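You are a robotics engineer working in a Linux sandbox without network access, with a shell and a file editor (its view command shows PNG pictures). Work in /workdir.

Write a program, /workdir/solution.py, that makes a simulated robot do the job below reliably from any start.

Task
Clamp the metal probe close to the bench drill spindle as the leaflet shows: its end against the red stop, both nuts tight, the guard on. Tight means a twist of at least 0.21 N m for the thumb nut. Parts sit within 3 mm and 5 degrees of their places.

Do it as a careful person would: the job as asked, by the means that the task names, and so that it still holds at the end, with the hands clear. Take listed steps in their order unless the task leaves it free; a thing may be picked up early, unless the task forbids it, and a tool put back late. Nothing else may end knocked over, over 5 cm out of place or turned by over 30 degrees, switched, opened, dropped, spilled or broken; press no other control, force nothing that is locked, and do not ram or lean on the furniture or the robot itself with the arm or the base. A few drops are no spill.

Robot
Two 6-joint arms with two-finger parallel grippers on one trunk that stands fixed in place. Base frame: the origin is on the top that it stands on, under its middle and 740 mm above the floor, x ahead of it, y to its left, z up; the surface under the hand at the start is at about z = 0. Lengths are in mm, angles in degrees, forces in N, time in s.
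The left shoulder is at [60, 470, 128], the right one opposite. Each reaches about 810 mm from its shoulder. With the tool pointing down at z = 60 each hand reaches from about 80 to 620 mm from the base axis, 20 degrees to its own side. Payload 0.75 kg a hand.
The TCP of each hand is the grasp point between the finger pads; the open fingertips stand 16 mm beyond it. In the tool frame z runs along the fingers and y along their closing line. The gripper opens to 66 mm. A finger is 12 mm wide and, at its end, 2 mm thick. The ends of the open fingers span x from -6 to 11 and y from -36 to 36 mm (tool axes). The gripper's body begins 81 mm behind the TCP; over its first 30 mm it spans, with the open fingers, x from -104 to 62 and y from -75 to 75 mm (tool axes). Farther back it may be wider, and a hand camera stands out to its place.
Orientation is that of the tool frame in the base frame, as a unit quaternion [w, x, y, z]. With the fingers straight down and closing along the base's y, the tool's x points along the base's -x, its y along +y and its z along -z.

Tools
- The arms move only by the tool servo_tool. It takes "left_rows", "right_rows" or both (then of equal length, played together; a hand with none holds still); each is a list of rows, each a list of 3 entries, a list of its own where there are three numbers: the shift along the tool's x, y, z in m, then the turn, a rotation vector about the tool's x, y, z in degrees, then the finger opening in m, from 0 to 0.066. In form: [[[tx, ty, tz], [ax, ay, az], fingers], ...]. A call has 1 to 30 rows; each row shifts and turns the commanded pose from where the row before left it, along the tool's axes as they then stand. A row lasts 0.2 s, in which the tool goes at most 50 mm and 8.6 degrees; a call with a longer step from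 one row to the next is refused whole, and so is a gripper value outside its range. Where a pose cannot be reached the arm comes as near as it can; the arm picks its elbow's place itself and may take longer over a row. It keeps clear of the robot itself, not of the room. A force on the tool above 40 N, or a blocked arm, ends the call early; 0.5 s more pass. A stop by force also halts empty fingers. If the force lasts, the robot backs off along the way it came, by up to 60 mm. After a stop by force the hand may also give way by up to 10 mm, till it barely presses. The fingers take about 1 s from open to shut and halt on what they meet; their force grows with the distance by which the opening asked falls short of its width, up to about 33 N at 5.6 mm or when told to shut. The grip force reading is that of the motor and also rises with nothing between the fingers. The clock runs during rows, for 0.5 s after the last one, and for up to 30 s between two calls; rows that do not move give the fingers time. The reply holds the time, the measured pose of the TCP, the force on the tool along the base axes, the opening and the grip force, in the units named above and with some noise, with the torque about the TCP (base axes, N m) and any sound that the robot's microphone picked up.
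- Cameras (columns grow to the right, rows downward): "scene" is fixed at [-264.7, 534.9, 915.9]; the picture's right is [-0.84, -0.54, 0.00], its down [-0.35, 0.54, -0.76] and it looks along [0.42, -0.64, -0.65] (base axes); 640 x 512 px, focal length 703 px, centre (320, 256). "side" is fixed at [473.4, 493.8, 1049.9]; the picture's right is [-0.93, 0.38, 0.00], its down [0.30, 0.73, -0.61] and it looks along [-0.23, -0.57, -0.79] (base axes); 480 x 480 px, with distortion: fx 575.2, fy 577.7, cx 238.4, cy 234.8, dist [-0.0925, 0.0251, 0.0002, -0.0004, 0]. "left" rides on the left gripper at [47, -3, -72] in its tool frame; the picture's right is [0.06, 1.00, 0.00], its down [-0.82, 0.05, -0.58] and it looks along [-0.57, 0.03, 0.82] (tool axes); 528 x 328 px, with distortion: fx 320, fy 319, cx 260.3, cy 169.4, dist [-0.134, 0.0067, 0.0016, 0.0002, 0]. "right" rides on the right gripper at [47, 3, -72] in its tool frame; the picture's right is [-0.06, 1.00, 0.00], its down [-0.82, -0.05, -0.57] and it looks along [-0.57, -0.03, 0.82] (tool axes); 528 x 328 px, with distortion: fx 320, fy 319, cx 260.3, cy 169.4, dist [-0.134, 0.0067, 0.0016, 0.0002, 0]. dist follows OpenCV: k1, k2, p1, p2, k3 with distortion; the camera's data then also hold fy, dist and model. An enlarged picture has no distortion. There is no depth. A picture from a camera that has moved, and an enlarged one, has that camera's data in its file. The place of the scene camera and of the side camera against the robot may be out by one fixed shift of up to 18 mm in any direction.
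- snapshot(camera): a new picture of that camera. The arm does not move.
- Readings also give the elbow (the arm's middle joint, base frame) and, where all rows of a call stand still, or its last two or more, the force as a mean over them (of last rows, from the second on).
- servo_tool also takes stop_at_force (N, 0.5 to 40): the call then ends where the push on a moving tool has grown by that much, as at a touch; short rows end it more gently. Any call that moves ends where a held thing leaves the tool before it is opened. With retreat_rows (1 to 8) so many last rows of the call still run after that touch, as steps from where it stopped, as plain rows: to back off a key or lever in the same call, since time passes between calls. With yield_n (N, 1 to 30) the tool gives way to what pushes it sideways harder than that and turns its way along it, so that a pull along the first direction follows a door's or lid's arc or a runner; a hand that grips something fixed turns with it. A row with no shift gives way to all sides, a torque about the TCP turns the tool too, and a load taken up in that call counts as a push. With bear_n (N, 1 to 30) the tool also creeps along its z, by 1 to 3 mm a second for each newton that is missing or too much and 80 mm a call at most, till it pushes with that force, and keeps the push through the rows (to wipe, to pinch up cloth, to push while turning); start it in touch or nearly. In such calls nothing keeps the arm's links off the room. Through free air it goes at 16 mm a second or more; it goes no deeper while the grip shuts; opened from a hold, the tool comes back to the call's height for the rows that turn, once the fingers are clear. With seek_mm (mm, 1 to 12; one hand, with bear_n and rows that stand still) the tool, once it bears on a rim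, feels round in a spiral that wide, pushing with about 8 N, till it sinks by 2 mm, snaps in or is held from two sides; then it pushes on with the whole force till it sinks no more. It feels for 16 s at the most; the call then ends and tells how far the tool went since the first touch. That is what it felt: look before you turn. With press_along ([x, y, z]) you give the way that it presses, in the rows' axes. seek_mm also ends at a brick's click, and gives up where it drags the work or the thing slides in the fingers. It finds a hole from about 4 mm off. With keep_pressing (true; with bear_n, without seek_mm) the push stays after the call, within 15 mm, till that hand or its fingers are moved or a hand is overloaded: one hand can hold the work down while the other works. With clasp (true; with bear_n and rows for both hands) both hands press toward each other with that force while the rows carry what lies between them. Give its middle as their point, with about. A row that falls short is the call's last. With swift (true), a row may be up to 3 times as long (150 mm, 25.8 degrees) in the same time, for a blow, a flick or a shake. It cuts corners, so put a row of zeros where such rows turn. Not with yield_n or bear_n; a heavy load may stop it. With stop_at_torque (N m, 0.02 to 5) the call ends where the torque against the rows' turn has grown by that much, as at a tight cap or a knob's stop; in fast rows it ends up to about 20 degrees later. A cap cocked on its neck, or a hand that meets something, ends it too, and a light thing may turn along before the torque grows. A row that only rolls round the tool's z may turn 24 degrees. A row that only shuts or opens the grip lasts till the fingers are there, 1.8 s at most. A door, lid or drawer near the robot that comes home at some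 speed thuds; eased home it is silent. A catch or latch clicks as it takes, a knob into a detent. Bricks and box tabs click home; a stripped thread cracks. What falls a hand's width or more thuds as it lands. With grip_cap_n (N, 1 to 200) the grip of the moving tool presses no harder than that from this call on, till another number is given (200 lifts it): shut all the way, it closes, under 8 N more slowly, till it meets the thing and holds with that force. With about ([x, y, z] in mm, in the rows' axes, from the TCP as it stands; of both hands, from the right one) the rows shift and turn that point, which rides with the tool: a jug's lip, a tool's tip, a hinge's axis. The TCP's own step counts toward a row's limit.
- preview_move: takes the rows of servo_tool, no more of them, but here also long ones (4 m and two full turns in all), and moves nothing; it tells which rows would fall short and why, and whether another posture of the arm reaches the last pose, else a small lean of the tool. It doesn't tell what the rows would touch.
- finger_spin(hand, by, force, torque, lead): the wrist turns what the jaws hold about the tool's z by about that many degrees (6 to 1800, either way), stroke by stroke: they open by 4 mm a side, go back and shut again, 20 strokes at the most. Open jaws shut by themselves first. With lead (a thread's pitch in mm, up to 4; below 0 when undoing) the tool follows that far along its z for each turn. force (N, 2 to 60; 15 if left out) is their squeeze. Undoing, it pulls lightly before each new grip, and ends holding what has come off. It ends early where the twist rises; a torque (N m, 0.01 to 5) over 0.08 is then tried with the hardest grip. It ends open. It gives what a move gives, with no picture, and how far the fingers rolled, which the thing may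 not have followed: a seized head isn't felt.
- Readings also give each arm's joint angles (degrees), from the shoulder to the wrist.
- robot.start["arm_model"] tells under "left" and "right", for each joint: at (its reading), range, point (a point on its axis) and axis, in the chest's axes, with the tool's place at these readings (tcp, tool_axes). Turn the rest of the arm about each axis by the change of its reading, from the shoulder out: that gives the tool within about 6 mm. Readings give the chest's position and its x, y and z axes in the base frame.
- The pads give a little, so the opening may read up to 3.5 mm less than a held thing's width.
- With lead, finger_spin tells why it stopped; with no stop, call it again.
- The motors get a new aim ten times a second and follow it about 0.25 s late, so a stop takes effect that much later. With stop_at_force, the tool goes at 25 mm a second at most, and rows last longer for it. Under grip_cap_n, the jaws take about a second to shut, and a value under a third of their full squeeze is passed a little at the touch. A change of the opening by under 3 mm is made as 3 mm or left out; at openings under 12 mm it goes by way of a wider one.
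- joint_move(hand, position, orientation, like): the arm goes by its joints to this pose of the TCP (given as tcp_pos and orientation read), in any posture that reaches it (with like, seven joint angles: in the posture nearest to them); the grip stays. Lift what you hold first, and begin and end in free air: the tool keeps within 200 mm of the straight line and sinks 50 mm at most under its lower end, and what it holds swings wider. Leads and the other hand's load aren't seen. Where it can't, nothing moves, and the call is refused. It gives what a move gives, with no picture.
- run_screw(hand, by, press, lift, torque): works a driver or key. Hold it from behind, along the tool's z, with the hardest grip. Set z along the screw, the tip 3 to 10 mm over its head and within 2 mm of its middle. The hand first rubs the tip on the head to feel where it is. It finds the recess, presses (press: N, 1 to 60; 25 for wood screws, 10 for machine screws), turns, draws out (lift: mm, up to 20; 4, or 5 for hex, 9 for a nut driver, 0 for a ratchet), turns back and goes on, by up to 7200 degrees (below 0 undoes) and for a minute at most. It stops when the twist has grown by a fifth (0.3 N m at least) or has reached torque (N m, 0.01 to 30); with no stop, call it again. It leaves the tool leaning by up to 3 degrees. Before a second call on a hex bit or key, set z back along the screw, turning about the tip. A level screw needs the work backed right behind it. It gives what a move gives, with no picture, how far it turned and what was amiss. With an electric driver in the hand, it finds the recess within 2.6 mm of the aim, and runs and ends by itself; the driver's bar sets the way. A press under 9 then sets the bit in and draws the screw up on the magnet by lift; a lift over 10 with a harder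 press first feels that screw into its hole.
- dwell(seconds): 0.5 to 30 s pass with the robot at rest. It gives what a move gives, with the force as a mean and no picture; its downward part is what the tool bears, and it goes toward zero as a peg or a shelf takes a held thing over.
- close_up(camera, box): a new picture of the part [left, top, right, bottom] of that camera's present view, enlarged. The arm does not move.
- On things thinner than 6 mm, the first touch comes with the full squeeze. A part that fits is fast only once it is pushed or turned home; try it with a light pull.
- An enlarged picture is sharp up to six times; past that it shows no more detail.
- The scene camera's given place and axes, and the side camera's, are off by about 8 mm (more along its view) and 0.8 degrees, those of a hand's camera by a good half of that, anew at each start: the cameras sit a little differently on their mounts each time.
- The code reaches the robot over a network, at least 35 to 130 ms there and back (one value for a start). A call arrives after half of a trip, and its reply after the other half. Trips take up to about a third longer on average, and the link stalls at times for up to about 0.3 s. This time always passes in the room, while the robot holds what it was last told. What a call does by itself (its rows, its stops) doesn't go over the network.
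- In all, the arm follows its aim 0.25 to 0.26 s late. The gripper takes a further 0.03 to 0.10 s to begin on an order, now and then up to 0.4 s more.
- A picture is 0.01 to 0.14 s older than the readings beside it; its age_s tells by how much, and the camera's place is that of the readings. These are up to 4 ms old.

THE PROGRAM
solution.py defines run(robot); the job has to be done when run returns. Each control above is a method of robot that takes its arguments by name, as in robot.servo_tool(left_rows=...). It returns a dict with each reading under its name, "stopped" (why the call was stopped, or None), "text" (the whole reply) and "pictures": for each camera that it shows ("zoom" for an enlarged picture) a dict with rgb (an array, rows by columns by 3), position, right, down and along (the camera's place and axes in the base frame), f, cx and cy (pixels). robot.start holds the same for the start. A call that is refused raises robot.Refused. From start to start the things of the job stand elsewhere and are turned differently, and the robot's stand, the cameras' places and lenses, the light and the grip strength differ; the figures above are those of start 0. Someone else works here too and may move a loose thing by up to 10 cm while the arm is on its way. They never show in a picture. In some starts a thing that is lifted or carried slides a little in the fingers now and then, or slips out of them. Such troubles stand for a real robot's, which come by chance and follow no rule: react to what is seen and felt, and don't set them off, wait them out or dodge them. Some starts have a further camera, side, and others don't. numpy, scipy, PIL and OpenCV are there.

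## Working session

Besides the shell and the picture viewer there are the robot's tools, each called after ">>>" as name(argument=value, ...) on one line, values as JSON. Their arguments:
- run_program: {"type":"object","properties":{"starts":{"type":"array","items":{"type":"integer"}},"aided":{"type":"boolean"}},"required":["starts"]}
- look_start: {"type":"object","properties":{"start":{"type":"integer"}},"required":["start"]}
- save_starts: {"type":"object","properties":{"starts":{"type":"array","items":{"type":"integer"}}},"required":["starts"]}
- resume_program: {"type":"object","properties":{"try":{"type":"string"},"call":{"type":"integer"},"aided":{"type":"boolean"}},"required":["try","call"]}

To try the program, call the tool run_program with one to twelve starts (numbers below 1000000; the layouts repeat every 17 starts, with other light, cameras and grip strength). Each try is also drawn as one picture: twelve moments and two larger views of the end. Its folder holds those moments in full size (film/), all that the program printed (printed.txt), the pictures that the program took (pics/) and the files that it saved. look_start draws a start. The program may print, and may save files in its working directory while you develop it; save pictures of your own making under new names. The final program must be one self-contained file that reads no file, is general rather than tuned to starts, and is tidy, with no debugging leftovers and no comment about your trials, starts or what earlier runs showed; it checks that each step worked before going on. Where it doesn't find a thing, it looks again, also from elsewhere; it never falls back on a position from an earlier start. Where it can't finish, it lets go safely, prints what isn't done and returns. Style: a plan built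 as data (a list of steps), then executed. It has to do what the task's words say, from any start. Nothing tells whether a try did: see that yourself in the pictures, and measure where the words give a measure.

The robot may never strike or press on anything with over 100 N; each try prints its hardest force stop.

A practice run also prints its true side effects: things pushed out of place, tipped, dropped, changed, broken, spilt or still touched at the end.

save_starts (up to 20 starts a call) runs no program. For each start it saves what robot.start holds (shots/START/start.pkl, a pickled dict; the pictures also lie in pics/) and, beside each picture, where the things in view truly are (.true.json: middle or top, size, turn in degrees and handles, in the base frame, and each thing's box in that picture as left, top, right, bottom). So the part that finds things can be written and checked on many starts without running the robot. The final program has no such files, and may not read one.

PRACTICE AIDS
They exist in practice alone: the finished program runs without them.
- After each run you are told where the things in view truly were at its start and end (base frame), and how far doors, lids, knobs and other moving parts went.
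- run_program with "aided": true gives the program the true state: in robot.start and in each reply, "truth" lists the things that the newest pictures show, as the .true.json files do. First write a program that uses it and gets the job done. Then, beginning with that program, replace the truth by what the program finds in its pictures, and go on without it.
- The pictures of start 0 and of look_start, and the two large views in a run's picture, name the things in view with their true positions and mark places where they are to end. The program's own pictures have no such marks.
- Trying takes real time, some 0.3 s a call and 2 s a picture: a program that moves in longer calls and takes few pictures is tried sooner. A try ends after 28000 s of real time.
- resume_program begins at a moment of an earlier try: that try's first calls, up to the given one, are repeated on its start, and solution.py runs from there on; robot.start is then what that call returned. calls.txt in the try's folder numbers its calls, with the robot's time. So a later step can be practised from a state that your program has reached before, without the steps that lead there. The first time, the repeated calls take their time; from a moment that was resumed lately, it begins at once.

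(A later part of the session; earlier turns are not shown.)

```bash
cd /workdir; ls; wc -l src/*.py dev/*.py; ls runs
```

```text
__pycache__
dev
ov.py
pics
runs
shots
solution.py
src
start0
    89 src/10_geom.py
   132 src/20_shape.py
   127 src/30_models.py
    44 src/35_kinds.py
   151 src/40_view.py
   134 src/45_find.py
   131 src/50_kin.py
   137 src/60_room.py
   193 src/70_arm.py
   192 src/80_bench.py
   127 src/85_choose.py
   340 src/90_job.py
    52 dev/base.py
    59 dev/c1.py
    16 dev/c2.py
    32 dev/cal.py
    37 dev/d1.py
    17 dev/d2.py
    17 dev/dry.py
    13 dev/e1.py
    31 dev/e2.py
    20 dev/e3.py
    22 dev/e4.py
    36 dev/e5.py
    27 dev/g1.py
    70 dev/hooks.py
    39 dev/k1.py
    25 dev/k2.py
    47 dev/k3.py
    10 dev/k4.py
    45 dev/lib.py
    18 dev/m1.py
     9 dev/mont.py
    34 dev/mover.py
    38 dev/p1.py
     7 dev/resume.py
    11 dev/sh.py
     8 dev/show.py
    10 dev/t1.py
    43 dev/t2.py
    12 dev/t3.py
     8 dev/t4.py
    23 dev/t5.py
    33 dev/t6.py
    53 dev/t7.py
    49 dev/t8.py
    27 dev/t9.py
     7 dev/v1.py
    11 dev/v2.py
    12 dev/v3.py
     6 dev/v4.py
     8 dev/v5.py
    15 dev/v6.py
  2854 total
002_start0
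003_start0
004_start0
005_start0
006_start0
007_start0
008_start1
008_start2
008_start3
008_start4
009_start1
010_start1
011_start1
012_start1
```

```bash
cd /workdir; cat src/90_job.py
```

```text
# --------------------------------------------------------------------------- handling parts


class Fitter:
    """Takes parts up and puts them where they belong."""

    TRIES = 5

    def __init__(self, bench):
        self.bench, self.arm, self.room = bench, bench.arm, bench.room
        self.chooser = Chooser(bench)
        self.grasp, self.origin = None, None

    # ----- measuring

    def views_of(self, part):
        view = self.arm.look()
        return [view, self.arm.zoom(view, carry(part.pose, part.kind.shape.points))]

    def measure(self, part):
        """Fit a part that lies on the bench; tell how far it is from where it was thought to be."""
        doubt = [4, 4, 0.1, 0.1, 0.1, 8] if part.kind is PROBE else [4, 4, 0.7, 1, 1, 8]
        fit = best_fit(part.kind.shape, self.views_of(part), [part.pose], doubt, 2.5, self.room.bodies(part))
        moved_by = np.linalg.norm(carry(fit.pose, part.kind.middle) - part.middle)
        log('  measure', untwist(fit.pose), round(fit.score, 2), round(moved_by, 1))  #dev
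        if fit.score < 0.4:
            return np.inf
        part.pose = fit.pose
        return moved_by

    def range_probe(self, probe):
        """One view does not tell how high a thin rod lies: take two, side by side."""
        arm, here, views = self.arm, self.arm.bound_for, []
        for side in (-1, 1):
            arm.travel(raised(here, 25) @ shift(y=30 * side))
            views.append(arm.look())
        arm.travel(here)
        ray = probe.middle - probe.seen_from
        guesses = [shift(*ray * (level - probe.middle[2]) / ray[2]) @ probe.pose for level in range(2, 46, 6)]
        fit = best_fit(PROBE.shape, views, guesses, [5, 5, 5, 4, 4, 4], 3.0, self.room.bodies(probe, self.room.fixed.get('rest')))
        log('  ranged', fit.pose[:3, 3], 90 - tilt(fit.pose), round(fit.score, 2))  #dev
        if fit.score < 0.35:
            return np.inf
        along = fit.pose[:3, 2]
        level, across = fit.pose[2, 3], unit(np.cross(EZ, along))
        for usual in (PROBE_RADIUS, PROBE_RADIUS + PROBE.level):
            if abs(level - usual) < 2.5 and abs(along[2]) < 0.03:
                level, along = usual, along * [1, 1, 0]
        probe.pose = frame(np.c_[across, np.cross(along, across), along], (*fit.pose[:2, 3], level))
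        if level == PROBE_RADIUS + PROBE.level:
            self.room.fixed['rest'] = Solid.of(PROBE_REST, probe.pose, 5)
        return 0.0

    def measure_held(self):
        """Fit the part in the fingers; tell how far it has slid."""
        arm, part = self.arm, self.arm.held
        part.pose = arm.pose @ arm.in_hand
        views = self.views_of(part)
        tool = views[0].pose @ inv(arm.calibration.mount)
        for view in views:
            view.blockers = moved(finger_planes(round(arm.width + 2)), tool)
            view.pose = views[0].pose
        doubt = [3, 1, 0.05, 1, 0.02, 1] if part.kind is PROBE else [2, 1, 2, 1.5, 3, 1.5]
        guess, doubt = tool @ arm.in_hand, in_axes(doubt, arm.in_hand)
        fit = fit_shape(part.kind.shape, views, guess, doubt, 2.0)
        if fit.score < 0.55 and part.kind is not PROBE:
            slides = [tool @ shift(*TIP + (x, 0, z)) @ turn(y=pitch) @ shift(*-TIP) @ arm.in_hand
                      for x, z, pitch in itertools.product((-4, 0, 4), (0, 5), (-12, 0, 12))]
            fit = max((fit_shape(part.kind.shape, views, slid, doubt, 2.0) for slid in slides),
                      key=lambda fit: fit.score * fit.support)
        change = untwist(inv(guess) @ fit.pose)
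        log('  held', change, round(fit.score, 2), 'width', arm.width)  #dev
        self.bench.sight_plate(views[0])
        if fit.score < 0.3:
            return np.inf
        arm.in_hand, part.pose = inv(tool) @ fit.pose, fit.pose
        return np.linalg.norm(change[:3]) + 0.3 * np.linalg.norm(change[3:])

    # ----- taking up and putting down

    def pick(self, part, grasp, tool):
        arm, name = self.arm, part.kind.name
        arm.opening = FULL_OPENING
        arm.travel(back(tool, STANDOFF))
        before = part.pose
        if (self.range_probe(part) if part.kind is PROBE else self.measure(part)) > 12:
            self.bench.find_again(part)
            raise Trouble(f'the {name} is not where it was')
        tool = min(grasp.sides(part.kind, part.pose) or [tool], key=lambda side: np.abs(side - tool).sum())
        if self.chooser.space(grasp, part).ease([tool, back(tool, 20)]) < -4:
            raise Trouble(f'the {name} lies otherwise than it seemed to')
        arm.opening = grasp.opening
        arm.settle(back(tool, 22), tool[:3, 2], tolerance=min(1.5, (grasp.opening - grasp.width) / 6))
        before = part.pose
        if self.measure(part) > 3:
            arm.glide(back(tool, STANDOFF))
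            raise Trouble(f'the {name} has moved')
        tool = part.pose @ inv(before) @ tool
        arm.glide(tool, pace=4)
        log('  at grasp', untwist(inv(tool) @ arm.pose), carry(arm.pose, TIP))  #dev
        arm.grip(0)
        log('  gripped', arm.width, arm.reply['right_finger_force'], untwist(inv(tool) @ arm.pose))  #dev
        if abs(arm.width - grasp.width + 1) > 2.5:
            arm.grip(grasp.opening)
            arm.glide(back(tool, STANDOFF))
            raise Trouble(f'the fingers missed the {name}')
        part.pose = spun(part.pose, carry(inv(part.pose) @ tool, TIP), grasp.askew)
        arm.held, arm.in_hand, arm.held_width = part, inv(arm.pose) @ part.pose, arm.width
        self.grasp, self.origin = grasp._replace(askew=0), part.pose
        arm.glide(raised(tool, 40), pace=6)

    def release(self):
        """Let go, and draw the hand back."""
        arm = self.arm
        arm.held.pose, arm.held = arm.pose @ arm.in_hand, None
        arm.grip(self.grasp.opening)
        arm.glide(back(arm.bound_for, STANDOFF), pace=10)

    def set_down(self, pose):
        """Put the held part on the bench at this pose."""
        arm, part = self.arm, self.arm.held
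        tool = self.chooser.best_side(part, pose, self.grasp)[1]
        pose = tool @ inv(self.grasp.tool)
        arm.travel(raised(tool, HOVER))
        self.measure_held()
        flat = min((pose @ symmetry @ inv(arm.in_hand) for symmetry in part.kind.symmetries),
                   key=lambda side: np.abs(side - tool).sum())
        arm.glide(raised(flat, 6), raised(flat, -1), pace=4)
        self.release()

    def fetch(self, step):
        """Take up a part for a step, in a grasp with which it can be put in its place."""
        bench, chooser = self.bench, self.chooser
        bench.search(bench.plate[:3, 3], lambda: not bench.loose(step.kind))
        parts = bench.loose(step.kind)
        if not parts:
            raise Trouble(f'no {step.kind.name} is to be seen')
        endings = chooser.endings(step, parts[0])
        for _ in range(3):
            (_, grasp, tool), part = max(((chooser.direct(endings, part, part.pose), part) for part in parts),
                                         key=lambda option: option[0][0])
            if grasp is not None:
                log('direct', part.middle, grasp.lean, grasp.cost)  #dev
                return self.pick(part, grasp, tool)
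            detour = chooser.detour(endings, parts)
            if detour is None:
                break
            log('detour', detour[0].middle, detour[1].lean, detour[1].cost, detour[1].askew, untwist(detour[3]))  #dev
            self.pick(*detour[:3])
            self.set_down(detour[3])
        raise Trouble(f'there is no way to hold the {step.kind.name}')

    # ----- fitting

    def height(self, step):
        """How far the held part stands above its place."""
        return (self.arm.pose @ self.arm.in_hand)[2, 3] - (self.bench.plate @ step.goal)[2, 3]

    def line_up(self, step, tool=None):
        """Bring the held part to rest just over its pin; give the tool's pose with the part in its place."""
        arm, bench = self.arm, self.bench
        if tool is None:
            tool = self.chooser.place_side(step, arm.held, self.grasp._replace(tool=inv(arm.in_hand)))[1]
        place = inv(bench.plate) @ tool @ arm.in_hand
        arm.travel(raised(tool, step.rise + HOVER))
        slid = self.measure_held()
        for _ in range(3):
            tool = bench.plate @ place @ inv(arm.in_hand)
            if slid > (2.5 if step.kind is PROBE else 30) or self.chooser.space(self.grasp).ease([tool]) < -4:
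                self.set_down(self.origin)
                raise Trouble(f'the {step.kind.name} has slid too far in the fingers')
            arm.settle(raised(tool, step.rise + 4), -EZ, arm.in_hand[:3, 3])
            slid = self.measure_held()
            if slid < 0.9:
                break
        return tool

    def lower(self, step, tool, height, past):
        """Push the part down to a height, feeling round for the hole if it halts above; tell if it got past."""
        arm = self.arm
        arm.glide(raised(tool, height), pace=4)
        log('  down', height, round(self.height(step), 1), untwist(inv(tool) @ arm.pose), arm.reply['right_ft_force'])  #dev
        for radius in (1.2, 2.2, 3.2):
            if self.height(step) < past:
                return True
            arm.follow([shift(*radius * way) @ raised(tool, height) for way in [*ring(10), 0 * EX]])
            log('  wiggled', radius, round(self.height(step), 1), untwist(inv(tool) @ arm.pose), arm.reply['right_ft_force'])  #dev
        return self.height(step) < past

    def slide_on(self, step):
        arm = self.arm
        tool = self.line_up(step)
        for height, past in [*((entry - 11, entry - 5.5) for entry in step.entries), (-4, 2.5)]:
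            if not self.lower(step, tool, height, past):
                arm.glide(raised(tool, step.rise + HOVER))
                raise Trouble(f'the {step.kind.name} does not go onto its pin')
        arm.glide(tool)
        self.finish(step)

    def lay_in(self, step):
        arm, along = self.arm, self.bench.plate[:3, 1]
        tool = self.line_up(step._replace(goal=shift(y=1.8) @ step.goal))
        arm.glide(raised(tool, -2), pace=3)
        log('  down', untwist(inv(tool) @ arm.pose), arm.reply['right_ft_force'])  #dev
        if self.height(step) > 3 or self.measure_held() > 3:
            arm.glide(raised(tool, step.rise + HOVER))
            self.set_down(self.origin)
            raise Trouble('the probe does not go down into the grooves')
        arm.glide(shift(*-6 * along) @ raised(tool, -1), pace=1.5)
        log('  slid', untwist(inv(tool) @ arm.pose), arm.reply['right_ft_force'])  #dev
        self.finish(step)

    def finish(self, step):
        arm, part = self.arm, self.arm.held
        self.release()
        arm.grip(FULL_OPENING)
        goal = self.bench.plate @ step.goal
        doubt = [0.3, 0.1, 3, 0.1, 0.1, 0.1] if part.kind is PROBE else [2, 2, 2, 2, 2, 3]
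        near = min((goal @ symmetry for symmetry in part.kind.symmetries), key=lambda side: np.abs(side - part.pose).sum())
        fit = fit_shape(part.kind.shape, self.views_of(part), near, doubt, 2.0, self.room.bodies(part))
        log('  result', untwist(inv(near) @ fit.pose), round(fit.score, 2))  #dev
        part.pose, part.mounted = goal, True

    # ----- screwing

    def stroke(self, step):
        """The tool's pose at the start of the longest free clockwise stroke round a nut, and its angle."""
        arm, goal = self.arm, self.bench.plate @ step.goal
        space, axis = self.chooser.space(self.grasp), arm.in_hand[:3, 3]
        tools = [spun(goal @ inv(arm.in_hand), axis, -angle) for angle in range(0, 360, 5)]
        free = [space.ease([tool, raised(tool, step.rise + 4)]) > 3 for tool in tools]
        best = (0, None)
        for first in range(len(tools)):
            count = 0
            while count < 33 and free[first + count - len(tools)] and free[first + count + 1 - len(tools)]:
                count += 1
            best = max(best, (count, tools[first]), key=lambda option: option[0])
        return best[1], 5 * best[0]

    def screw_on(self, step):
        arm = self.arm
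        tool, angle = self.stroke(step)
        log('  stroke', angle, arm.chain.joints(tool))  #dev
        tool = self.line_up(step, tool)
        axis = arm.in_hand[:3, 3]
        arm.glide(raised(tool, step.rise - 7), pace=3)
        log('  on tip', round(self.height(step), 1), untwist(inv(tool) @ arm.pose), arm.reply['right_ft_force'])  #dev
        height = self.height(step)
        nut, arm.held = arm.held, None
        for count in range(DEV.get('strokes', 80)):
            angles = np.linspace(0, angle, int(angle / 8) + 2)
            arm.opening = 0.0
            press = 5 if count < 3 else 1
            stopped = arm.follow([arm.bound_for] + [raised(spun(tool, axis, -a), height - press) for a in angles[1:]], stop_at_torque=0.3)
            log('  turned', count, arm.reply['clock'], round(height, 1), round(self.height(step), 1), arm.width, arm.reply['right_wrist_torque'], arm.reply['right_ft_force'], stopped, arm.reply['text'].split('chest position')[1][120:])  #dev
            at = wrap(heading(tool @ inv(arm.pose)), 360)
            height = min(height, self.height(step) + 0.5) if count < 3 else height - 1.25 * angle / 360
            arm.opening = self.grasp.opening
            arm.play([arm.aim])
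            arm.follow([raised(spun(tool, axis, -a), height) for a in [*np.linspace(at % 360, 0, int(at % 360 / 20) + 2)[1:], 0]], swift=True)
            if count % 4 == 0 or stopped:
                nut.pose = raised(self.bench.plate @ step.goal, height)
                views = self.views_of(nut)
                fit = fit_shape(NUT.shape, views, nut.pose, [1, 1, 3, 2, 2, 1], 2.0, self.room.bodies(nut))
                log('  nut', untwist(inv(self.bench.plate @ step.goal) @ fit.pose), round(fit.score, 2), truth(arm, 'thumb nut'))  #dev
                height = (inv(self.bench.plate @ step.goal) @ fit.pose)[2, 3]
            if stopped:
                DEV['stops'] = DEV.get('stops', 0) + 1
                if DEV['stops'] % 3 == 0:
                    break
        arm.glide(back(arm.bound_for, STANDOFF), pace=10)
        nut.pose, nut.mounted = self.bench.plate @ step.goal, True

    def do(self, step):
        """Carry a step out, and try again where it goes wrong."""
        for tries_left in reversed(range(self.TRIES)):
            try:
                if self.arm.slipped:
                    part, self.arm.held = self.arm.held, None
                    part.pose = self.arm.pose @ self.arm.in_hand
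                    self.arm.grip(FULL_OPENING)
                    self.bench.find_again(part)
                if self.arm.held is None:
                    self.fetch(step)
                return step.action(self, step)
            except Trouble as trouble:
                log('TROUBLE', trouble)  #dev
                if not tries_left:
                    raise


# --------------------------------------------------------------------------- the job


class Step(NamedTuple):
    title: str
    action: Callable
    kind: Kind
    goal: np.ndarray  # the part's pose on the plate
    entries: tuple  # the heights over its place at which the part meets its pins
    lean: float = 35.0  # the lean of the hand that shows the part best

    @property
    def rise(self):
        return self.entries[0]


def on_studs(title, action, kind, level, pins):
    return [Step(f'{title} {which}', action, kind, shift(STUD_X, y, level), tuple(top - level for top in pins))
            for which, y in zip(('by the drill', 'by the end stop'), STUD_YS)]


PLAN = [
    *on_studs('the cradle', Fitter.slide_on, CRADLE, 0.0, (STUD_HEIGHT, GUIDE_HEIGHT)),
    Step('the end stop', Fitter.slide_on, STOP, shift(PROBE_X, STOP_Y), (STOP_PIN_HEIGHT,), lean=0.0),
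    Step('the probe', Fitter.lay_in, PROBE, shift(PROBE_X, STOP_Y + STOP_RADIUS + PROBE_HALF, 23.3) @ ON_SIDE, (16,), 10.0),
    *on_studs('the strap', Fitter.slide_on, STRAP, 25.3, (STUD_HEIGHT, GUIDE_HEIGHT)),
    *on_studs('the collar', Fitter.slide_on, COLLAR, 35.0, (STUD_HEIGHT,)),
    *on_studs('the thumb nut', Fitter.screw_on, NUT, 44.0, (STUD_HEIGHT,)),
    Step('the guard', Fitter.slide_on, GUARD, shift(GUARD_X, GUARD_Y), (GUARD_PIN_HEIGHT,), lean=45.0),
]


def run(robot):
    bench = Bench(robot)
    fitter = Fitter(bench)
    first = load_state(bench)  #dev
    try:
        if first is None:  #dev
            bench.survey()  #dev
        for step in PLAN:
            number = [other is step for other in PLAN].index(True)  #dev
            if number < (first or 0) or number not in wanted_steps(robot): continue  #dev
            save_state(bench, number)  #dev
            if number >= DEV['until']: return  #dev
            log('=====', step.title)  #dev
            fitter.do(step)
        save_state(bench, 11)  #dev
    except Trouble as trouble:
        print('Not done:', trouble)
```

```bash
cd /workdir; cat src/85_choose.py src/35_kinds.py
```

```text
# --------------------------------------------------------------------------- choosing grasps

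STANDOFF = 55.0  # from where the hand looks at a part before it takes it
HOVER = 25.0  # how high over its pin a part arrives


def back(pose, distance):
    return pose @ shift(z=-distance)


def raised(pose, height):
    return shift(z=height) @ pose


class Grasp(NamedTuple):
    """A way to hold a part: the tool's pose in the part's frame.

    A hand that comes askew, turned about the upright, squares the part up as its fingers close.
    """
    tool: np.ndarray
    width: float
    lean: float
    cost: float
    askew: float = 0.0

    @property
    def opening(self):
        return FULL_OPENING if self.askew else min(self.width + 14, FULL_OPENING)

    def sides(self, kind, pose):
        """The poses of the tool, pointing down more than sideways, with the part at this pose."""
        tools = [pose @ symmetry @ self.tool for symmetry in kind.symmetries]
        return [spun(tool, TIP, self.askew) for tool in tools if tool[2, 2] < -0.62 and abs(tool[2, 1]) < 0.15]


@functools.lru_cache(None)
def grasps(kind):
    """All ways to hold a kind; the lean is toward the side without the camera, from upright."""
    out = []
    for rank, pinch in enumerate(kind.pinches):
        up = kind.rests[0][2, :3]
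        up = up if abs(up @ pinch.closing) < 0.5 else np.roll(up, 1)
        for side, lean in itertools.product((1,) if kind.round else (1, -1), range(-180, 180, 5)):
            upright = frame(np.c_[np.cross(side * pinch.closing, up), side * pinch.closing, up], pinch.point)
            tool = upright @ turn(y=lean) @ DOWN @ shift(*pinch.depth * EZ - TIP)
            out.append(Grasp(tool, pinch.width, lean, 6.0 * rank))
    return out


class Chooser:
    """Works out how the hand can take a part and put it down, with room to spare."""

    def __init__(self, bench):
        self.bench, self.arm, self.room = bench, bench.arm, bench.room

    def space(self, grasp, part=None):
        return Space(self.arm.chain, self.room.points(self.arm.held, part), 0.0, grasp.opening)

    def best_side(self, part, pose, grasp, rises=(40,)):
        """The ease and the tool's pose on the best side of a part at this pose."""
        best = (-np.inf, None)
        tools = sorted(grasp.sides(part.kind, pose), key=lambda tool: -self.arm.chain.slack(tool))
        space = self.space(grasp, part) if tools else None
        for tool in tools:
            ease = space.ease([tool, back(tool, 20), back(tool, STANDOFF), *(raised(tool, rise) for rise in rises)])
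            best = max(best, (ease, tool), key=lambda option: option[0])
            if ease >= Space.AMPLE:
                break
        return best

    def place_side(self, step, part, grasp):
        rise = step.rise + HOVER
        return self.best_side(part, self.bench.plate @ step.goal, grasp, (rise / 2, rise))

    def endings(self, step, part):
        """The grasps with which a step can be carried out, each with its ease and its cost, the best first."""
        options = [(self.place_side(step, part, grasp)[0], grasp.cost + abs(grasp.lean - step.lean) / 10, grasp)
                   for grasp in grasps(step.kind)]
        return sorted((option for option in options if option[0] >= 0), key=lambda option: option[1] - option[0])

    def direct(self, endings, part, pose):
        """The merit of the best of these grasps for a part at this pose, the grasp, and the tool's pose."""
        best = (-np.inf, None, None)
        for place_ease, cost, grasp in endings:
            if place_ease - cost > best[0]:
                ease, tool = self.best_side(part, pose, grasp)
                if ease >= 0 and min(ease, place_ease) - cost > best[0]:
                    best = (min(ease, place_ease) - cost, grasp, tool)
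        return best

    def holds(self, part):
        """Every way to take a part up as it lies, with its merit and the tool's pose."""
        out = []
        for askew in (0, -30, 30):
            for grasp in grasps(part.kind):
                if askew and (part.kind.round or not 15 < grasp.width < 30):
                    continue
                grasp = grasp._replace(askew=askew)
                ease, tool = self.best_side(part, part.pose, grasp)
                if ease >= 0:
                    out.append((ease - grasp.cost - abs(askew) / 5 - angle_between(-tool[:3, 2], EZ) / 15, grasp, tool))
        return out

    def detour(self, endings, parts):
        """A part, a grasp, the tool's pose, and a pose on the bench from where the part is easier to take."""
        holds = sorted(((*hold, part) for part in parts for hold in self.holds(part)), key=lambda hold: -hold[0])
        spots = {part: self.bench.spots(part) for part in parts}

        @functools.lru_cache(None)
        def stations(part, number, least):
            rest = part.kind.rests[number]
            yaws = (0,) if part.kind.round and abs(rest[2, 2]) > 0.9 else sorted(range(-180, 180, 30), key=abs)
            poses = (shift(*spot) @ turn(z=yaw) @ rest @ shift(*-part.kind.middle) for spot in spots[part] for yaw in yaws)
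            poses = (raised(pose, -carry(pose, part.kind.shape.points)[:, 2].min()) for pose in poses)
            good = (pose for pose in poses if self.direct(endings[:12], part, pose)[0] >= least)
            return list(itertools.islice(good, 30))

        for least in (4, -4, -np.inf):
            for _, grasp, tool, part in holds:
                straight = grasp._replace(askew=0)
                for number, rest in enumerate(part.kind.rests):
                    for pose in stations(part, number, least) if straight.sides(part.kind, rest) else []:
                        if self.best_side(part, pose, straight)[0] >= 4:
                            return part, grasp, tool, pose
        return None


class Pinch(NamedTuple):
    """Where fingers can close on a part, along which way, on what width, and how far their tips go beyond."""
    point: tuple
    closing: np.ndarray
    width: float
    depth: float = 0.0


class Kind:
    """A kind of part: its looks, the ways in which it can lie, and the ways to hold it.

    The first rest is the way it comes, and the first pinch is the best.
    """

    def __init__(self, name, count, shape, colour, rests, symmetries, pinches, painted=None, level=0.0):
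        self.name, self.count, self.shape, self.colour, self.level = name, count, shape, colour, level
        self.symmetries, self.pinches = symmetries, pinches
        self.round = len(symmetries) > 2
        self.painted = shape.points if painted is None else painted
        self.rests = [shift(z=-carry(rest, shape.points)[:, 2].min()) @ rest for rest in rests]
        self.middle = (shape.points.min(axis=0) + shape.points.max(axis=0)) / 2
        self.cloud = cloud(shape.points, 4.0)


UPRIGHT, OVERTURNED, ON_SIDE = np.eye(4), turn(x=180), turn(x=90)
LIKE_A_BRICK = [UPRIGHT, turn(y=90), turn(y=-90), OVERTURNED, ON_SIDE, turn(x=-90)]
ROUND = [turn(z=angle) for angle in range(0, 360, 15)]

CRADLE = Kind('cradle', 2, cradle_shape(), 'black', LIKE_A_BRICK, [UPRIGHT],
              [Pinch((-3, 0, 12), EY, 28, 5), Pinch((-3, 0, 12), EZ, 24, 5)])
STRAP = Kind('strap', 2, strap_shape(), 'grey', LIKE_A_BRICK, [UPRIGHT],
             [Pinch((-3, 0, 5), EY, 20), Pinch((-2.4, 0, 5), EX, 60.4), Pinch((-3, 0, 5), EZ, 9.5, 3)])
COLLAR = Kind('collar', 2, collar_shape(), 'black', [UPRIGHT, ON_SIDE], ROUND, [Pinch((0, 0, 5), EY, 19)])
NUT = Kind('thumb nut', 2, nut_shape(), 'yellow', [UPRIGHT, ON_SIDE, OVERTURNED], ROUND,
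           [Pinch((0, 0, 13), EY, 29.6, 4)])
STOP = Kind('end stop', 1, stop_shape(), 'red', [UPRIGHT, ON_SIDE, OVERTURNED], ROUND, [Pinch((0, 0, 20), EY, 22, 5)])
GUARD = Kind('guard', 1, guard_shape(), 'yellow', [UPRIGHT, turn(y=98)], [UPRIGHT, turn(z=180)],
             [Pinch((0, 0, 7), EY, 62, 2), Pinch((0, 0, 40), EX, 2.6, 8)],
             painted=corners((-8, -31, 0), (8, 31, 13.6)))
PROBE = Kind('probe', 1, probe_shape(), 'grey', [ON_SIDE], [UPRIGHT, turn(y=180)],
             [Pinch((0, 0, 14), EX, 4, 10), Pinch((0, 0, 14), EX, 4, 0.8)], level=24.0)
KINDS = [CRADLE, STRAP, COLLAR, NUT, STOP, GUARD, PROBE]
```

```bash
cd /workdir; cat src/70_arm.py src/80_bench.py
```

```text
# --------------------------------------------------------------------------- the arm


class Trouble(Exception):
    """A step did not work out."""


def camera_pose(picture):
    return frame(np.transpose([picture['right'], picture['down'], picture['along']]), picture['position'])


class Arm:
    """One arm and its camera. All poses that go in and out are true ones, as far as it is calibrated."""

    FRICTION = np.array([0.14, 0.36, 0.38, 0.17, 0.16, 0.13])  # by how much each moving joint trails its aim
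    GAZE = unit((-0.43, 0.0, 0.9))  # the way from the camera to the middle of its free view

    def __init__(self, robot, side, room):
        self.robot, self.side, self.room = robot, side, room
        self.reply = robot.start
        self.chain = Chain(robot.start['arm_model'][side], np.array(robot.start['chest position']))
        self.calibration = Calibration(self.chain, inv(self.read()) @ camera_pose(robot.start['pictures'][side]))
        self.aim = self.read()
        self.opening = self.width
        self.goal = self.chain.joints(self.aim)
        self.sag, self.drag = np.zeros(6), np.zeros(6)
        self.held, self.in_hand, self.held_width = None, None, 0.0
        self.picture_readings, self.picture_shift = None, np.zeros(3)

    # ----- readings

    def read(self):
        w, *vector = self.reply[f'{self.side}_orientation']
        return frame(Rotation.from_quat([*vector, w]).as_matrix(), self.reply[f'{self.side}_tcp_pos'])

    @property
    def readings(self):
        return self.chain.joints(self.read())

    @property
    def pose(self):
        return self.calibration.true(self.readings)

    @property
    def bound_for(self):
        return self.calibration.true(self.goal)

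    @property
    def width(self):
        return self.reply[f'{self.side}_gripper_width']

    @property
    def slipped(self):
        return self.held is not None and self.width < self.held_width - 2

    def space(self, opening=None, without=()):
        load = None if self.held is None else carry(self.in_hand, self.held.kind.shape.points)
        return Space(self.chain, self.room.points(self.held, *without), self.room.floor,
                     self.width if opening is None else opening, load)

    # ----- moving

    def aims(self, goals):
        """What to command so that the joints come to read these angles, one after the other."""
        out = []
        for q in goals:
            self.drag = np.clip(self.drag + (q - self.goal) / 0.1, -1, 1)
            self.goal = q
            out.append(self.chain.links(q + self.sag + self.drag * self.FRICTION)[-1])
        return out

    def play(self, aims, **options):
        """Command these poses row by row; tell why the arm stopped early, if it did."""
        rows, longest = [], 3 if options.get('swift') else 1
        for aim in aims:
            step = untwist(inv(self.aim) @ aim)
            count = int(max(np.linalg.norm(step[:3]) / 48, np.linalg.norm(step[3:]) / 8.4) / longest) + 1
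            for pose in [between(self.aim, aim, (k + 1) / count) for k in range(count)]:
                step, self.aim = untwist(inv(self.aim) @ pose).round(6), pose
                rows.append([(step[:3] / 1000).tolist(), step[3:].tolist(), self.opening / 1000])
        for first in range(0, len(rows), 30):
            self.reply = self.robot.servo_tool(**{f'{self.side}_rows': rows[first:first + 30]}, **options)
            if self.reply['stopped']:
                log('STOP', self.reply['text'][:400])  #dev
                self.aim, self.goal = self.read(), self.readings
            if self.slipped:
                raise Trouble(f'the {self.held.kind.name} slipped out of the fingers')
            if self.reply['stopped']:
                return self.reply['stopped']
        return None

    def follow(self, poses, **options):
        if any(self.chain.joints(pose) is None for pose in poses):
            raise Trouble('a pose is out of reach')
        return self.play(self.aims([self.calibration.readings(pose) for pose in poses]), **options)

    def line(self, start, end, pace):
        """Poses along a straight line, pace mm apart at most."""
        step = untwist(inv(start) @ end)
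        count = int(max(np.linalg.norm(step[:3]), 3 * np.linalg.norm(step[3:])) / pace) + 1
        return [between(start, end, (k + 1) / count) for k in range(count)]

    def glide(self, *ends, pace=8.0, **options):
        """Go on from the last goal along straight lines."""
        poses = [pose for a, b in zip([self.bound_for, *ends], ends) for pose in self.line(a, b, pace)]
        return self.follow(poses + poses[-1:], **options)

    def learn_sag(self, share):
        """In free air, take a share of what the joints fall short by as their sag."""
        self.sag = np.clip(self.sag + share * (self.goal - self.readings), -1.5, 1.5)

    def travel(self, target):
        """Go to a pose through free air."""
        way = self.space().route(self.chain.joints(self.pose), self.chain.joints(target))
        if way is None:
            raise Trouble('there is no free way for the arm')
        poses = []
        for a, b in zip(way, way[1:]):
            count = int(max(np.linalg.norm((b - a) * REACHES) / 30, np.abs(b - a).max() / 7)) + 2
            shares = np.linspace(0, 1, count + 1)[1:]
            shares = (shares + np.sin(shares * np.pi / 2) ** 2) / 2
            poses += [self.chain.links(a + share * (b - a))[-1] for share in [*shares, 1.0]]
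        if self.follow(poses):
            raise Trouble('the arm met something on its way')
        self.learn_sag(0.5)

    def settle(self, target, way, point=TIP, tolerance=0.8):
        """Come to rest at a pose along a way, and come again till a point of the tool is on it."""
        before = shift(*-10 * unit(way)) @ target
        goal = self.calibration.readings(target)
        back = self.calibration.readings(before) - goal
        back = np.where(np.abs(back) < 0.7, np.copysign(0.7, back), back)
        stopped = self.follow([*self.line(self.bound_for, before, 8), *self.line(before, target, 3.4), target])
        for attempt in range(5):
            miss = carry(self.pose, point) - carry(target, point)
            along = miss @ unit(way)
            across = np.linalg.norm(miss - along * unit(way))
            log('  settle', attempt, miss, round(np.linalg.norm(untwist(inv(target) @ self.pose)[3:]), 2), self.sag)  #dev
            if stopped or np.linalg.norm(miss) > 8:
                raise Trouble('the arm does not get where it should')
            if attempt == 4 or (across < tolerance * (1 + 0.15 * attempt) and abs(along) < 1.6):
                return
            self.learn_sag(0.7)
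            stopped = self.play(self.aims([goal + share * back for share in (1, 1, 0.6, 0.3, 0, 0)]))

    def grip(self, opening, **options):
        self.opening = float(np.clip(opening, 0, FULL_OPENING))
        self.play([self.aim], **options)

    # ----- looking

    def view(self, picture):
        camera = camera_pose(picture)
        camera[:3, 3] += self.picture_shift
        self.picture_readings = self.chain.joints(camera @ inv(self.calibration.given_mount))
        tool = self.calibration.true(self.picture_readings)
        blockers = moved(finger_planes(round(self.width)), tool)
        view = View(picture, tool @ self.calibration.mount, blockers)
        dump(view, tool, self)  #dev
        return view

    def look(self):
        picture = self.robot.snapshot(camera=self.side)['pictures'][self.side]
        self.picture_shift = (self.read() @ self.calibration.given_mount)[:3, 3] - picture['position']
        return self.view(picture)

    def zoom(self, view, points, margin=12):
        """An enlarged picture of where these points lie in a view."""
        pixels = view.project(points)
        low, high = pixels.min(axis=0) - margin, pixels.max(axis=0) + margin
        half = view.size / 2 * np.clip(((high - low) / view.size).max(), 0.2, 1.0)
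        middle = np.clip((low + high) / 2, half, view.size - half)
        box = [int(round(v)) for v in (*(middle - half), *(middle + half))]
        return self.view(self.robot.close_up(camera=self.side, box=box)['pictures']['zoom'])

    def viewpoint(self, point, distance, bearing=None, leans=(0, 15, 30)):
        """A free pose from which the camera sees a point, from this bearing if it can; or None."""
        space, bodies, here = self.space(), self.room.bodies(self.held), self.chain.joints(self.pose)
        options = []
        for yaw, lean, further in itertools.product(range(0, 360, 20), leans, (0, 50, 100)):
            pose = turn(z=yaw) @ turn(y=lean) @ DOWN
            pose = shift(*point - carry(pose, self.calibration.mount[:3, 3] + (distance + further) * self.GAZE)) @ pose
            if self.chain.slack(pose) > 6:
                off = np.linalg.norm((self.chain.joints(pose) - here) * REACHES) / 5 if bearing is None else abs(
                    wrap(yaw - bearing))
                options.append((off + further + 2 * leans.index(lean), pose))
        for _, pose in sorted(options, key=lambda option: option[0]):
            eye = carry(pose, self.calibration.mount[:3, 3])
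            if min(space.gaps(pose)[1:]) > 28 and not hidden((point + 45 * EZ)[None], eye, bodies, 5.0)[0]:
                return pose
        return None


# --------------------------------------------------------------------------- getting to know the bench

LEAFLET = [np.array([(x, y, z) for y in (-330, 300) for x, z in ((0, 0), (135, TALLEST), (150, TALLEST), (15, 0))])]
ARM_FOOT = [cylinder(0, 0, 104, 0, 9), cylinder(0, 0, 66, 0, 80), cylinder(0, 0, 50, 80, 170)]
NEAR_ARM_FOOT = np.vstack([cylinder(0, 0, 106, 0, 10), cylinder(0, 0, 122, 60, 110), cylinder(0, 0, 76, 110, 180)])
MAST = [cylinder(0, 0, 50, 0, 500)]
PROBE_REST = [corners((-22, -26, z - 8), (22, 2, z + 8)) for z in (-55, 55)] + [corners((-22, -26, -70), (22, -20, 70))]
NEIGHBOURS = [corners((375, 100, 0), (430, 280, 130))]


class Bench:
    """Keeps the room up to date from what the arm's camera sees."""

    CLUTTER = 130.0  # the height to keep above while the parts are not yet known

    def __init__(self, robot):
        self.room = Room()
        self.arm = Arm(robot, 'right', self.room)
        foot = shift(*self.arm.chain.shoulder[:2])
        self.room.fixed['foot'] = Solid(cloud(NEAR_ARM_FOOT, 8), [hull(points) for points in ARM_FOOT], foot)
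        self.room.fixed['mast'] = Solid.of(MAST, step=14)

    @property
    def plate(self):
        return self.room.fixed['plate'].pose

    def loose(self, kind=None):
        return [part for part in self.room.parts
                if not part.mounted and part is not self.arm.held and kind in (None, part.kind)]

    def spots(self, part):
        """Free places on the bench that the arm reaches with ease, the best first."""
        grid = np.array(list(itertools.product(np.arange(120, 440, 20), np.arange(-520, 40, 20), [0.0])))
        free = cKDTree(self.room.points(part) * [1, 1, 0]).query(grid)[0] - np.ptp(part.points, axis=0).max() / 2
        far = np.linalg.norm((grid - self.arm.chain.shoulder)[:, :2], axis=1)
        cost = np.abs(far - 330) + np.linalg.norm(grid - part.middle, axis=1) / 2 - 4 * np.minimum(free, 35)
        out = []
        for k in np.argsort(cost):
            if free[k] > 10 and all(np.linalg.norm(grid[k] - spot) > 35 for spot in out):
                out.append(grid[k])
        return out[:12]

    def missing(self):
        return [kind for kind in KINDS if sum(part.kind is kind for part in self.room.parts) < kind.count]

    # ----- calibration

    def sight_fingers(self):
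        """Learn how the camera sits on the hand."""
        arm, calibration = self.arm, self.arm.calibration
        for opening in (25, FULL_OPENING):
            arm.grip(opening)
            shape = finger_shape(arm.width)
            views = [arm.look()]
            views.append(arm.zoom(views[0], carry(arm.pose, shape.edges[:, :3]), 30))
            views = [View(view.picture, calibration.mount) for view in views]
            starts = [shift(*calibration.mount[:3, :3] @ v) for v in itertools.product((-3, 3), (-3, 3), (-8, 0, 8))]
            fit = max((fit_shape(shape, views, np.eye(4), [8, 8, 8, 0.5, 0.5, 0.5], 4, start=start)
                       for start in [np.eye(4), *starts]), key=lambda fit: fit.support)
            log('fingers', untwist(fit.pose), round(fit.score, 2))  #dev
            if fit.score > 0.6:
                calibration.add(None, calibration.mount, fit)
                calibration.solve(2)

    def sight_plate(self, view, afresh=False):
        """Calibrate the arm further by the plate, if the view shows enough of it."""
        calibration = self.arm.calibration
        if afresh:
            fit = find_plate(view)
        else:
            early = len(calibration.sights) < 7
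            doubt, reach = ([10, 10, 10, 3, 3, 3], 8) if early else ([2, 2, 2, 0.7, 0.7, 0.7], 2)
            blockers = self.room.bodies(self.room.fixed['plate'])
            fit = fit_shape(PLATE, [view], self.plate, doubt, reach, blockers)
            log('  plate', untwist(inv(self.plate) @ fit.pose), round(fit.score, 2), round(fit.support))  #dev
        if fit.score < 0.52 or fit.support < 100:
            return False
        if 'plate' not in self.room.fixed:
            calibration.values[18:] = *fit.pose[:2, 3], heading(fit.pose)
            bodies = [cylinder(*body) for body in DRILL + PINS] + [corners((*-PLATE_HALF, -PLATE_HEIGHT), (*PLATE_HALF, 0))]
            self.room.fixed['plate'] = Solid.of(bodies, step=6)
        calibration.add(self.arm.picture_readings, view.pose, fit)
        calibration.solve(3 if len(calibration.sights) < 7 else 1)
        self.room.fixed['plate'].pose = calibration.plate
        return True

    def look_at(self, point, distance, bearing=None, leans=(0, 15, 30)):
        """A view of a point, or None where the arm cannot get one."""
        pose = self.arm.viewpoint(np.asarray(point, float), distance, bearing, leans)
        if pose is None:
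            return None
        self.arm.travel(pose)
        return self.arm.look()

    def find_plate(self):
        ahead = self.arm.chain.shoulder * [1, 1, 0]
        for leans, bearing, reach in itertools.product(((0, 15), (15, 30)), (35, 60, 10, -20), (400, 300, 500)):
            view = self.look_at(ahead + reach * turn(z=bearing)[:3, 0], 450, bearing, leans)
            if view is not None and self.sight_plate(view, afresh=True):
                return
        raise Trouble("the drill's plate is nowhere to be seen")

    def survey(self):
        self.sight_fingers()
        self.find_plate()
        behind = carry(self.plate, corners((*-PLATE_HALF, 0), (*PLATE_HALF, 0)))[:, 0].max()
        self.room.fixed['leaflet'] = Solid.of(LEAFLET, shift(behind, self.plate[1, 3] - 70), 14)
        self.room.floor = self.CLUTTER
        seen = []
        for bearing, lean in ((20, 0), (-10, -25), (-40, 0), (60, -30), (90, 0), (110, 30), (150, 15), (170, 35)):
            view = self.look_at(carry(self.plate, (-5, -20, 0)), 250, heading(self.plate) + bearing, (lean, lean / 2))
            if view is not None:
                self.sight_plate(view) or self.sight_plate(view, afresh=True)
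                seen.append((view, self.arm.picture_readings))
        if len(self.arm.calibration.sights) < 6:
            raise Trouble('the plate shows too poorly to calibrate the arm')
        log('calibration', self.arm.calibration.values)  #dev
        for view, readings in seen:
            view.pose = self.arm.calibration.true(readings) @ self.arm.calibration.mount
        leaflet = find_leaflet([view for view, _ in seen], self.room.bodies(self.room.fixed['leaflet']), behind)
        if leaflet is not None:
            self.room.fixed['leaflet'].pose = leaflet
        log('leaflet', leaflet is not None and untwist(leaflet))  #dev
        self.room.fixed['neighbours'] = Solid.of(NEIGHBOURS)
        self.search(self.plate[:3, 3], self.missing)
        for probe in self.loose(PROBE):
            self.room.fixed['rest'] = Solid.of(PROBE_REST, probe.pose, 5)
        self.room.floor = 0.0

    # ----- parts

    def search(self, around, wanted):
        """Look the bench over, outward from a point and then from other sides, till nothing is wanted."""
        floor, self.room.floor = self.room.floor, max(self.room.floor, 60.0)
        grid = np.array([(x, y, 0.0) for x, y in itertools.product(*(np.arange(a + 50, b, 50) for a, b in BENCH.T))])
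        grid = grid[np.argsort(np.linalg.norm(grid - around, axis=1))]
        fixed = self.room.bodies(*self.room.parts)
        grid = grid[[not hidden(point[None], point + 400 * EZ, fixed, 15.0)[0] for point in grid]]
        for aside in (0, 70, -70):
            left = grid
            while len(left) and wanted():
                bearing = np.degrees(np.arctan2(*(left[0] - self.arm.chain.shoulder)[1::-1]))
                near = left[np.linalg.norm(left - left[0], axis=1) < 130].mean(axis=0)
                view = self.look_at(near, 320, bearing + aside, (15, 0, 30))
                left = left[1:]
                if view is not None:
                    self.sight_plate(view)
                    self.notice(view)
                    left = left[[not self.in_sight(view, corners(p - (30, 30, 0), p + 30), fixed) for p in left]]
        self.room.floor = floor

    def find_again(self, part):
        """Look for a part that is no longer where it was."""
        self.room.parts = [other for other in self.room.parts if other is not part]
        self.search(part.middle * [1, 1, 0], lambda: part.kind in self.missing())

    @staticmethod
    def in_sight(view, points, blockers):
        return view.shows(points, blockers).all() and np.linalg.norm(points[0] - view.eye) < 480

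    def notice(self, view):
        """Bring the loose parts up to date with a view."""
        loose = self.loose()
        kinds = [kind for kind in KINDS if kind in self.missing() or self.loose(kind)]
        found = find_parts(view, kinds, self.room.bodies(*loose, self.room.fixed.get('rest')))
        found = [Part(kind, pose, merit * min(1.2, (350 / np.linalg.norm(pose[:3, 3] - view.eye)) ** 0.5), view.eye)
                 for merit, kind, pose in found if merit > 0.7]
        log('  found', [(p.kind.name, p.middle.round().tolist(), round(tilt(p.pose)), round(p.merit, 2)) for p in found])  #dev
        for part in loose:
            blockers = self.room.bodies(part, self.room.fixed.get('rest'))
            if (self.in_sight(view, carry(part.pose, part.kind.painted) + 0.5 * EZ, blockers)
                    and not any(new.kind is part.kind and self.overlap(new, part) for new in found)
                    and best_fit(part.kind.shape, [view], [part.pose], LYING, 3.0, blockers).score < 0.35):
                log('  gone', part.kind.name, part.middle)  #dev
                self.room.parts.remove(part)
        for new in found:
            rivals = [part for part in self.loose() if self.overlap(new, part)]
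            if all(new.merit > part.merit for part in rivals):
                same = [part for part in rivals if part.kind is new.kind][:1]
                self.room.parts = [part for part in self.room.parts if part in same or part not in rivals]
                if same:
                    same[0].pose, same[0].merit, same[0].seen_from = new.pose, new.merit, view.eye
                else:
                    self.room.parts.append(new)

    @staticmethod
    def overlap(a, b):
        reach = 60 if a.kind is b.kind is PROBE else 15
        return (np.linalg.norm((a.middle - b.middle)[:2]) < reach
                or gap(a.bodies, a.pose, carry(b.pose, b.points)) < -3)
```

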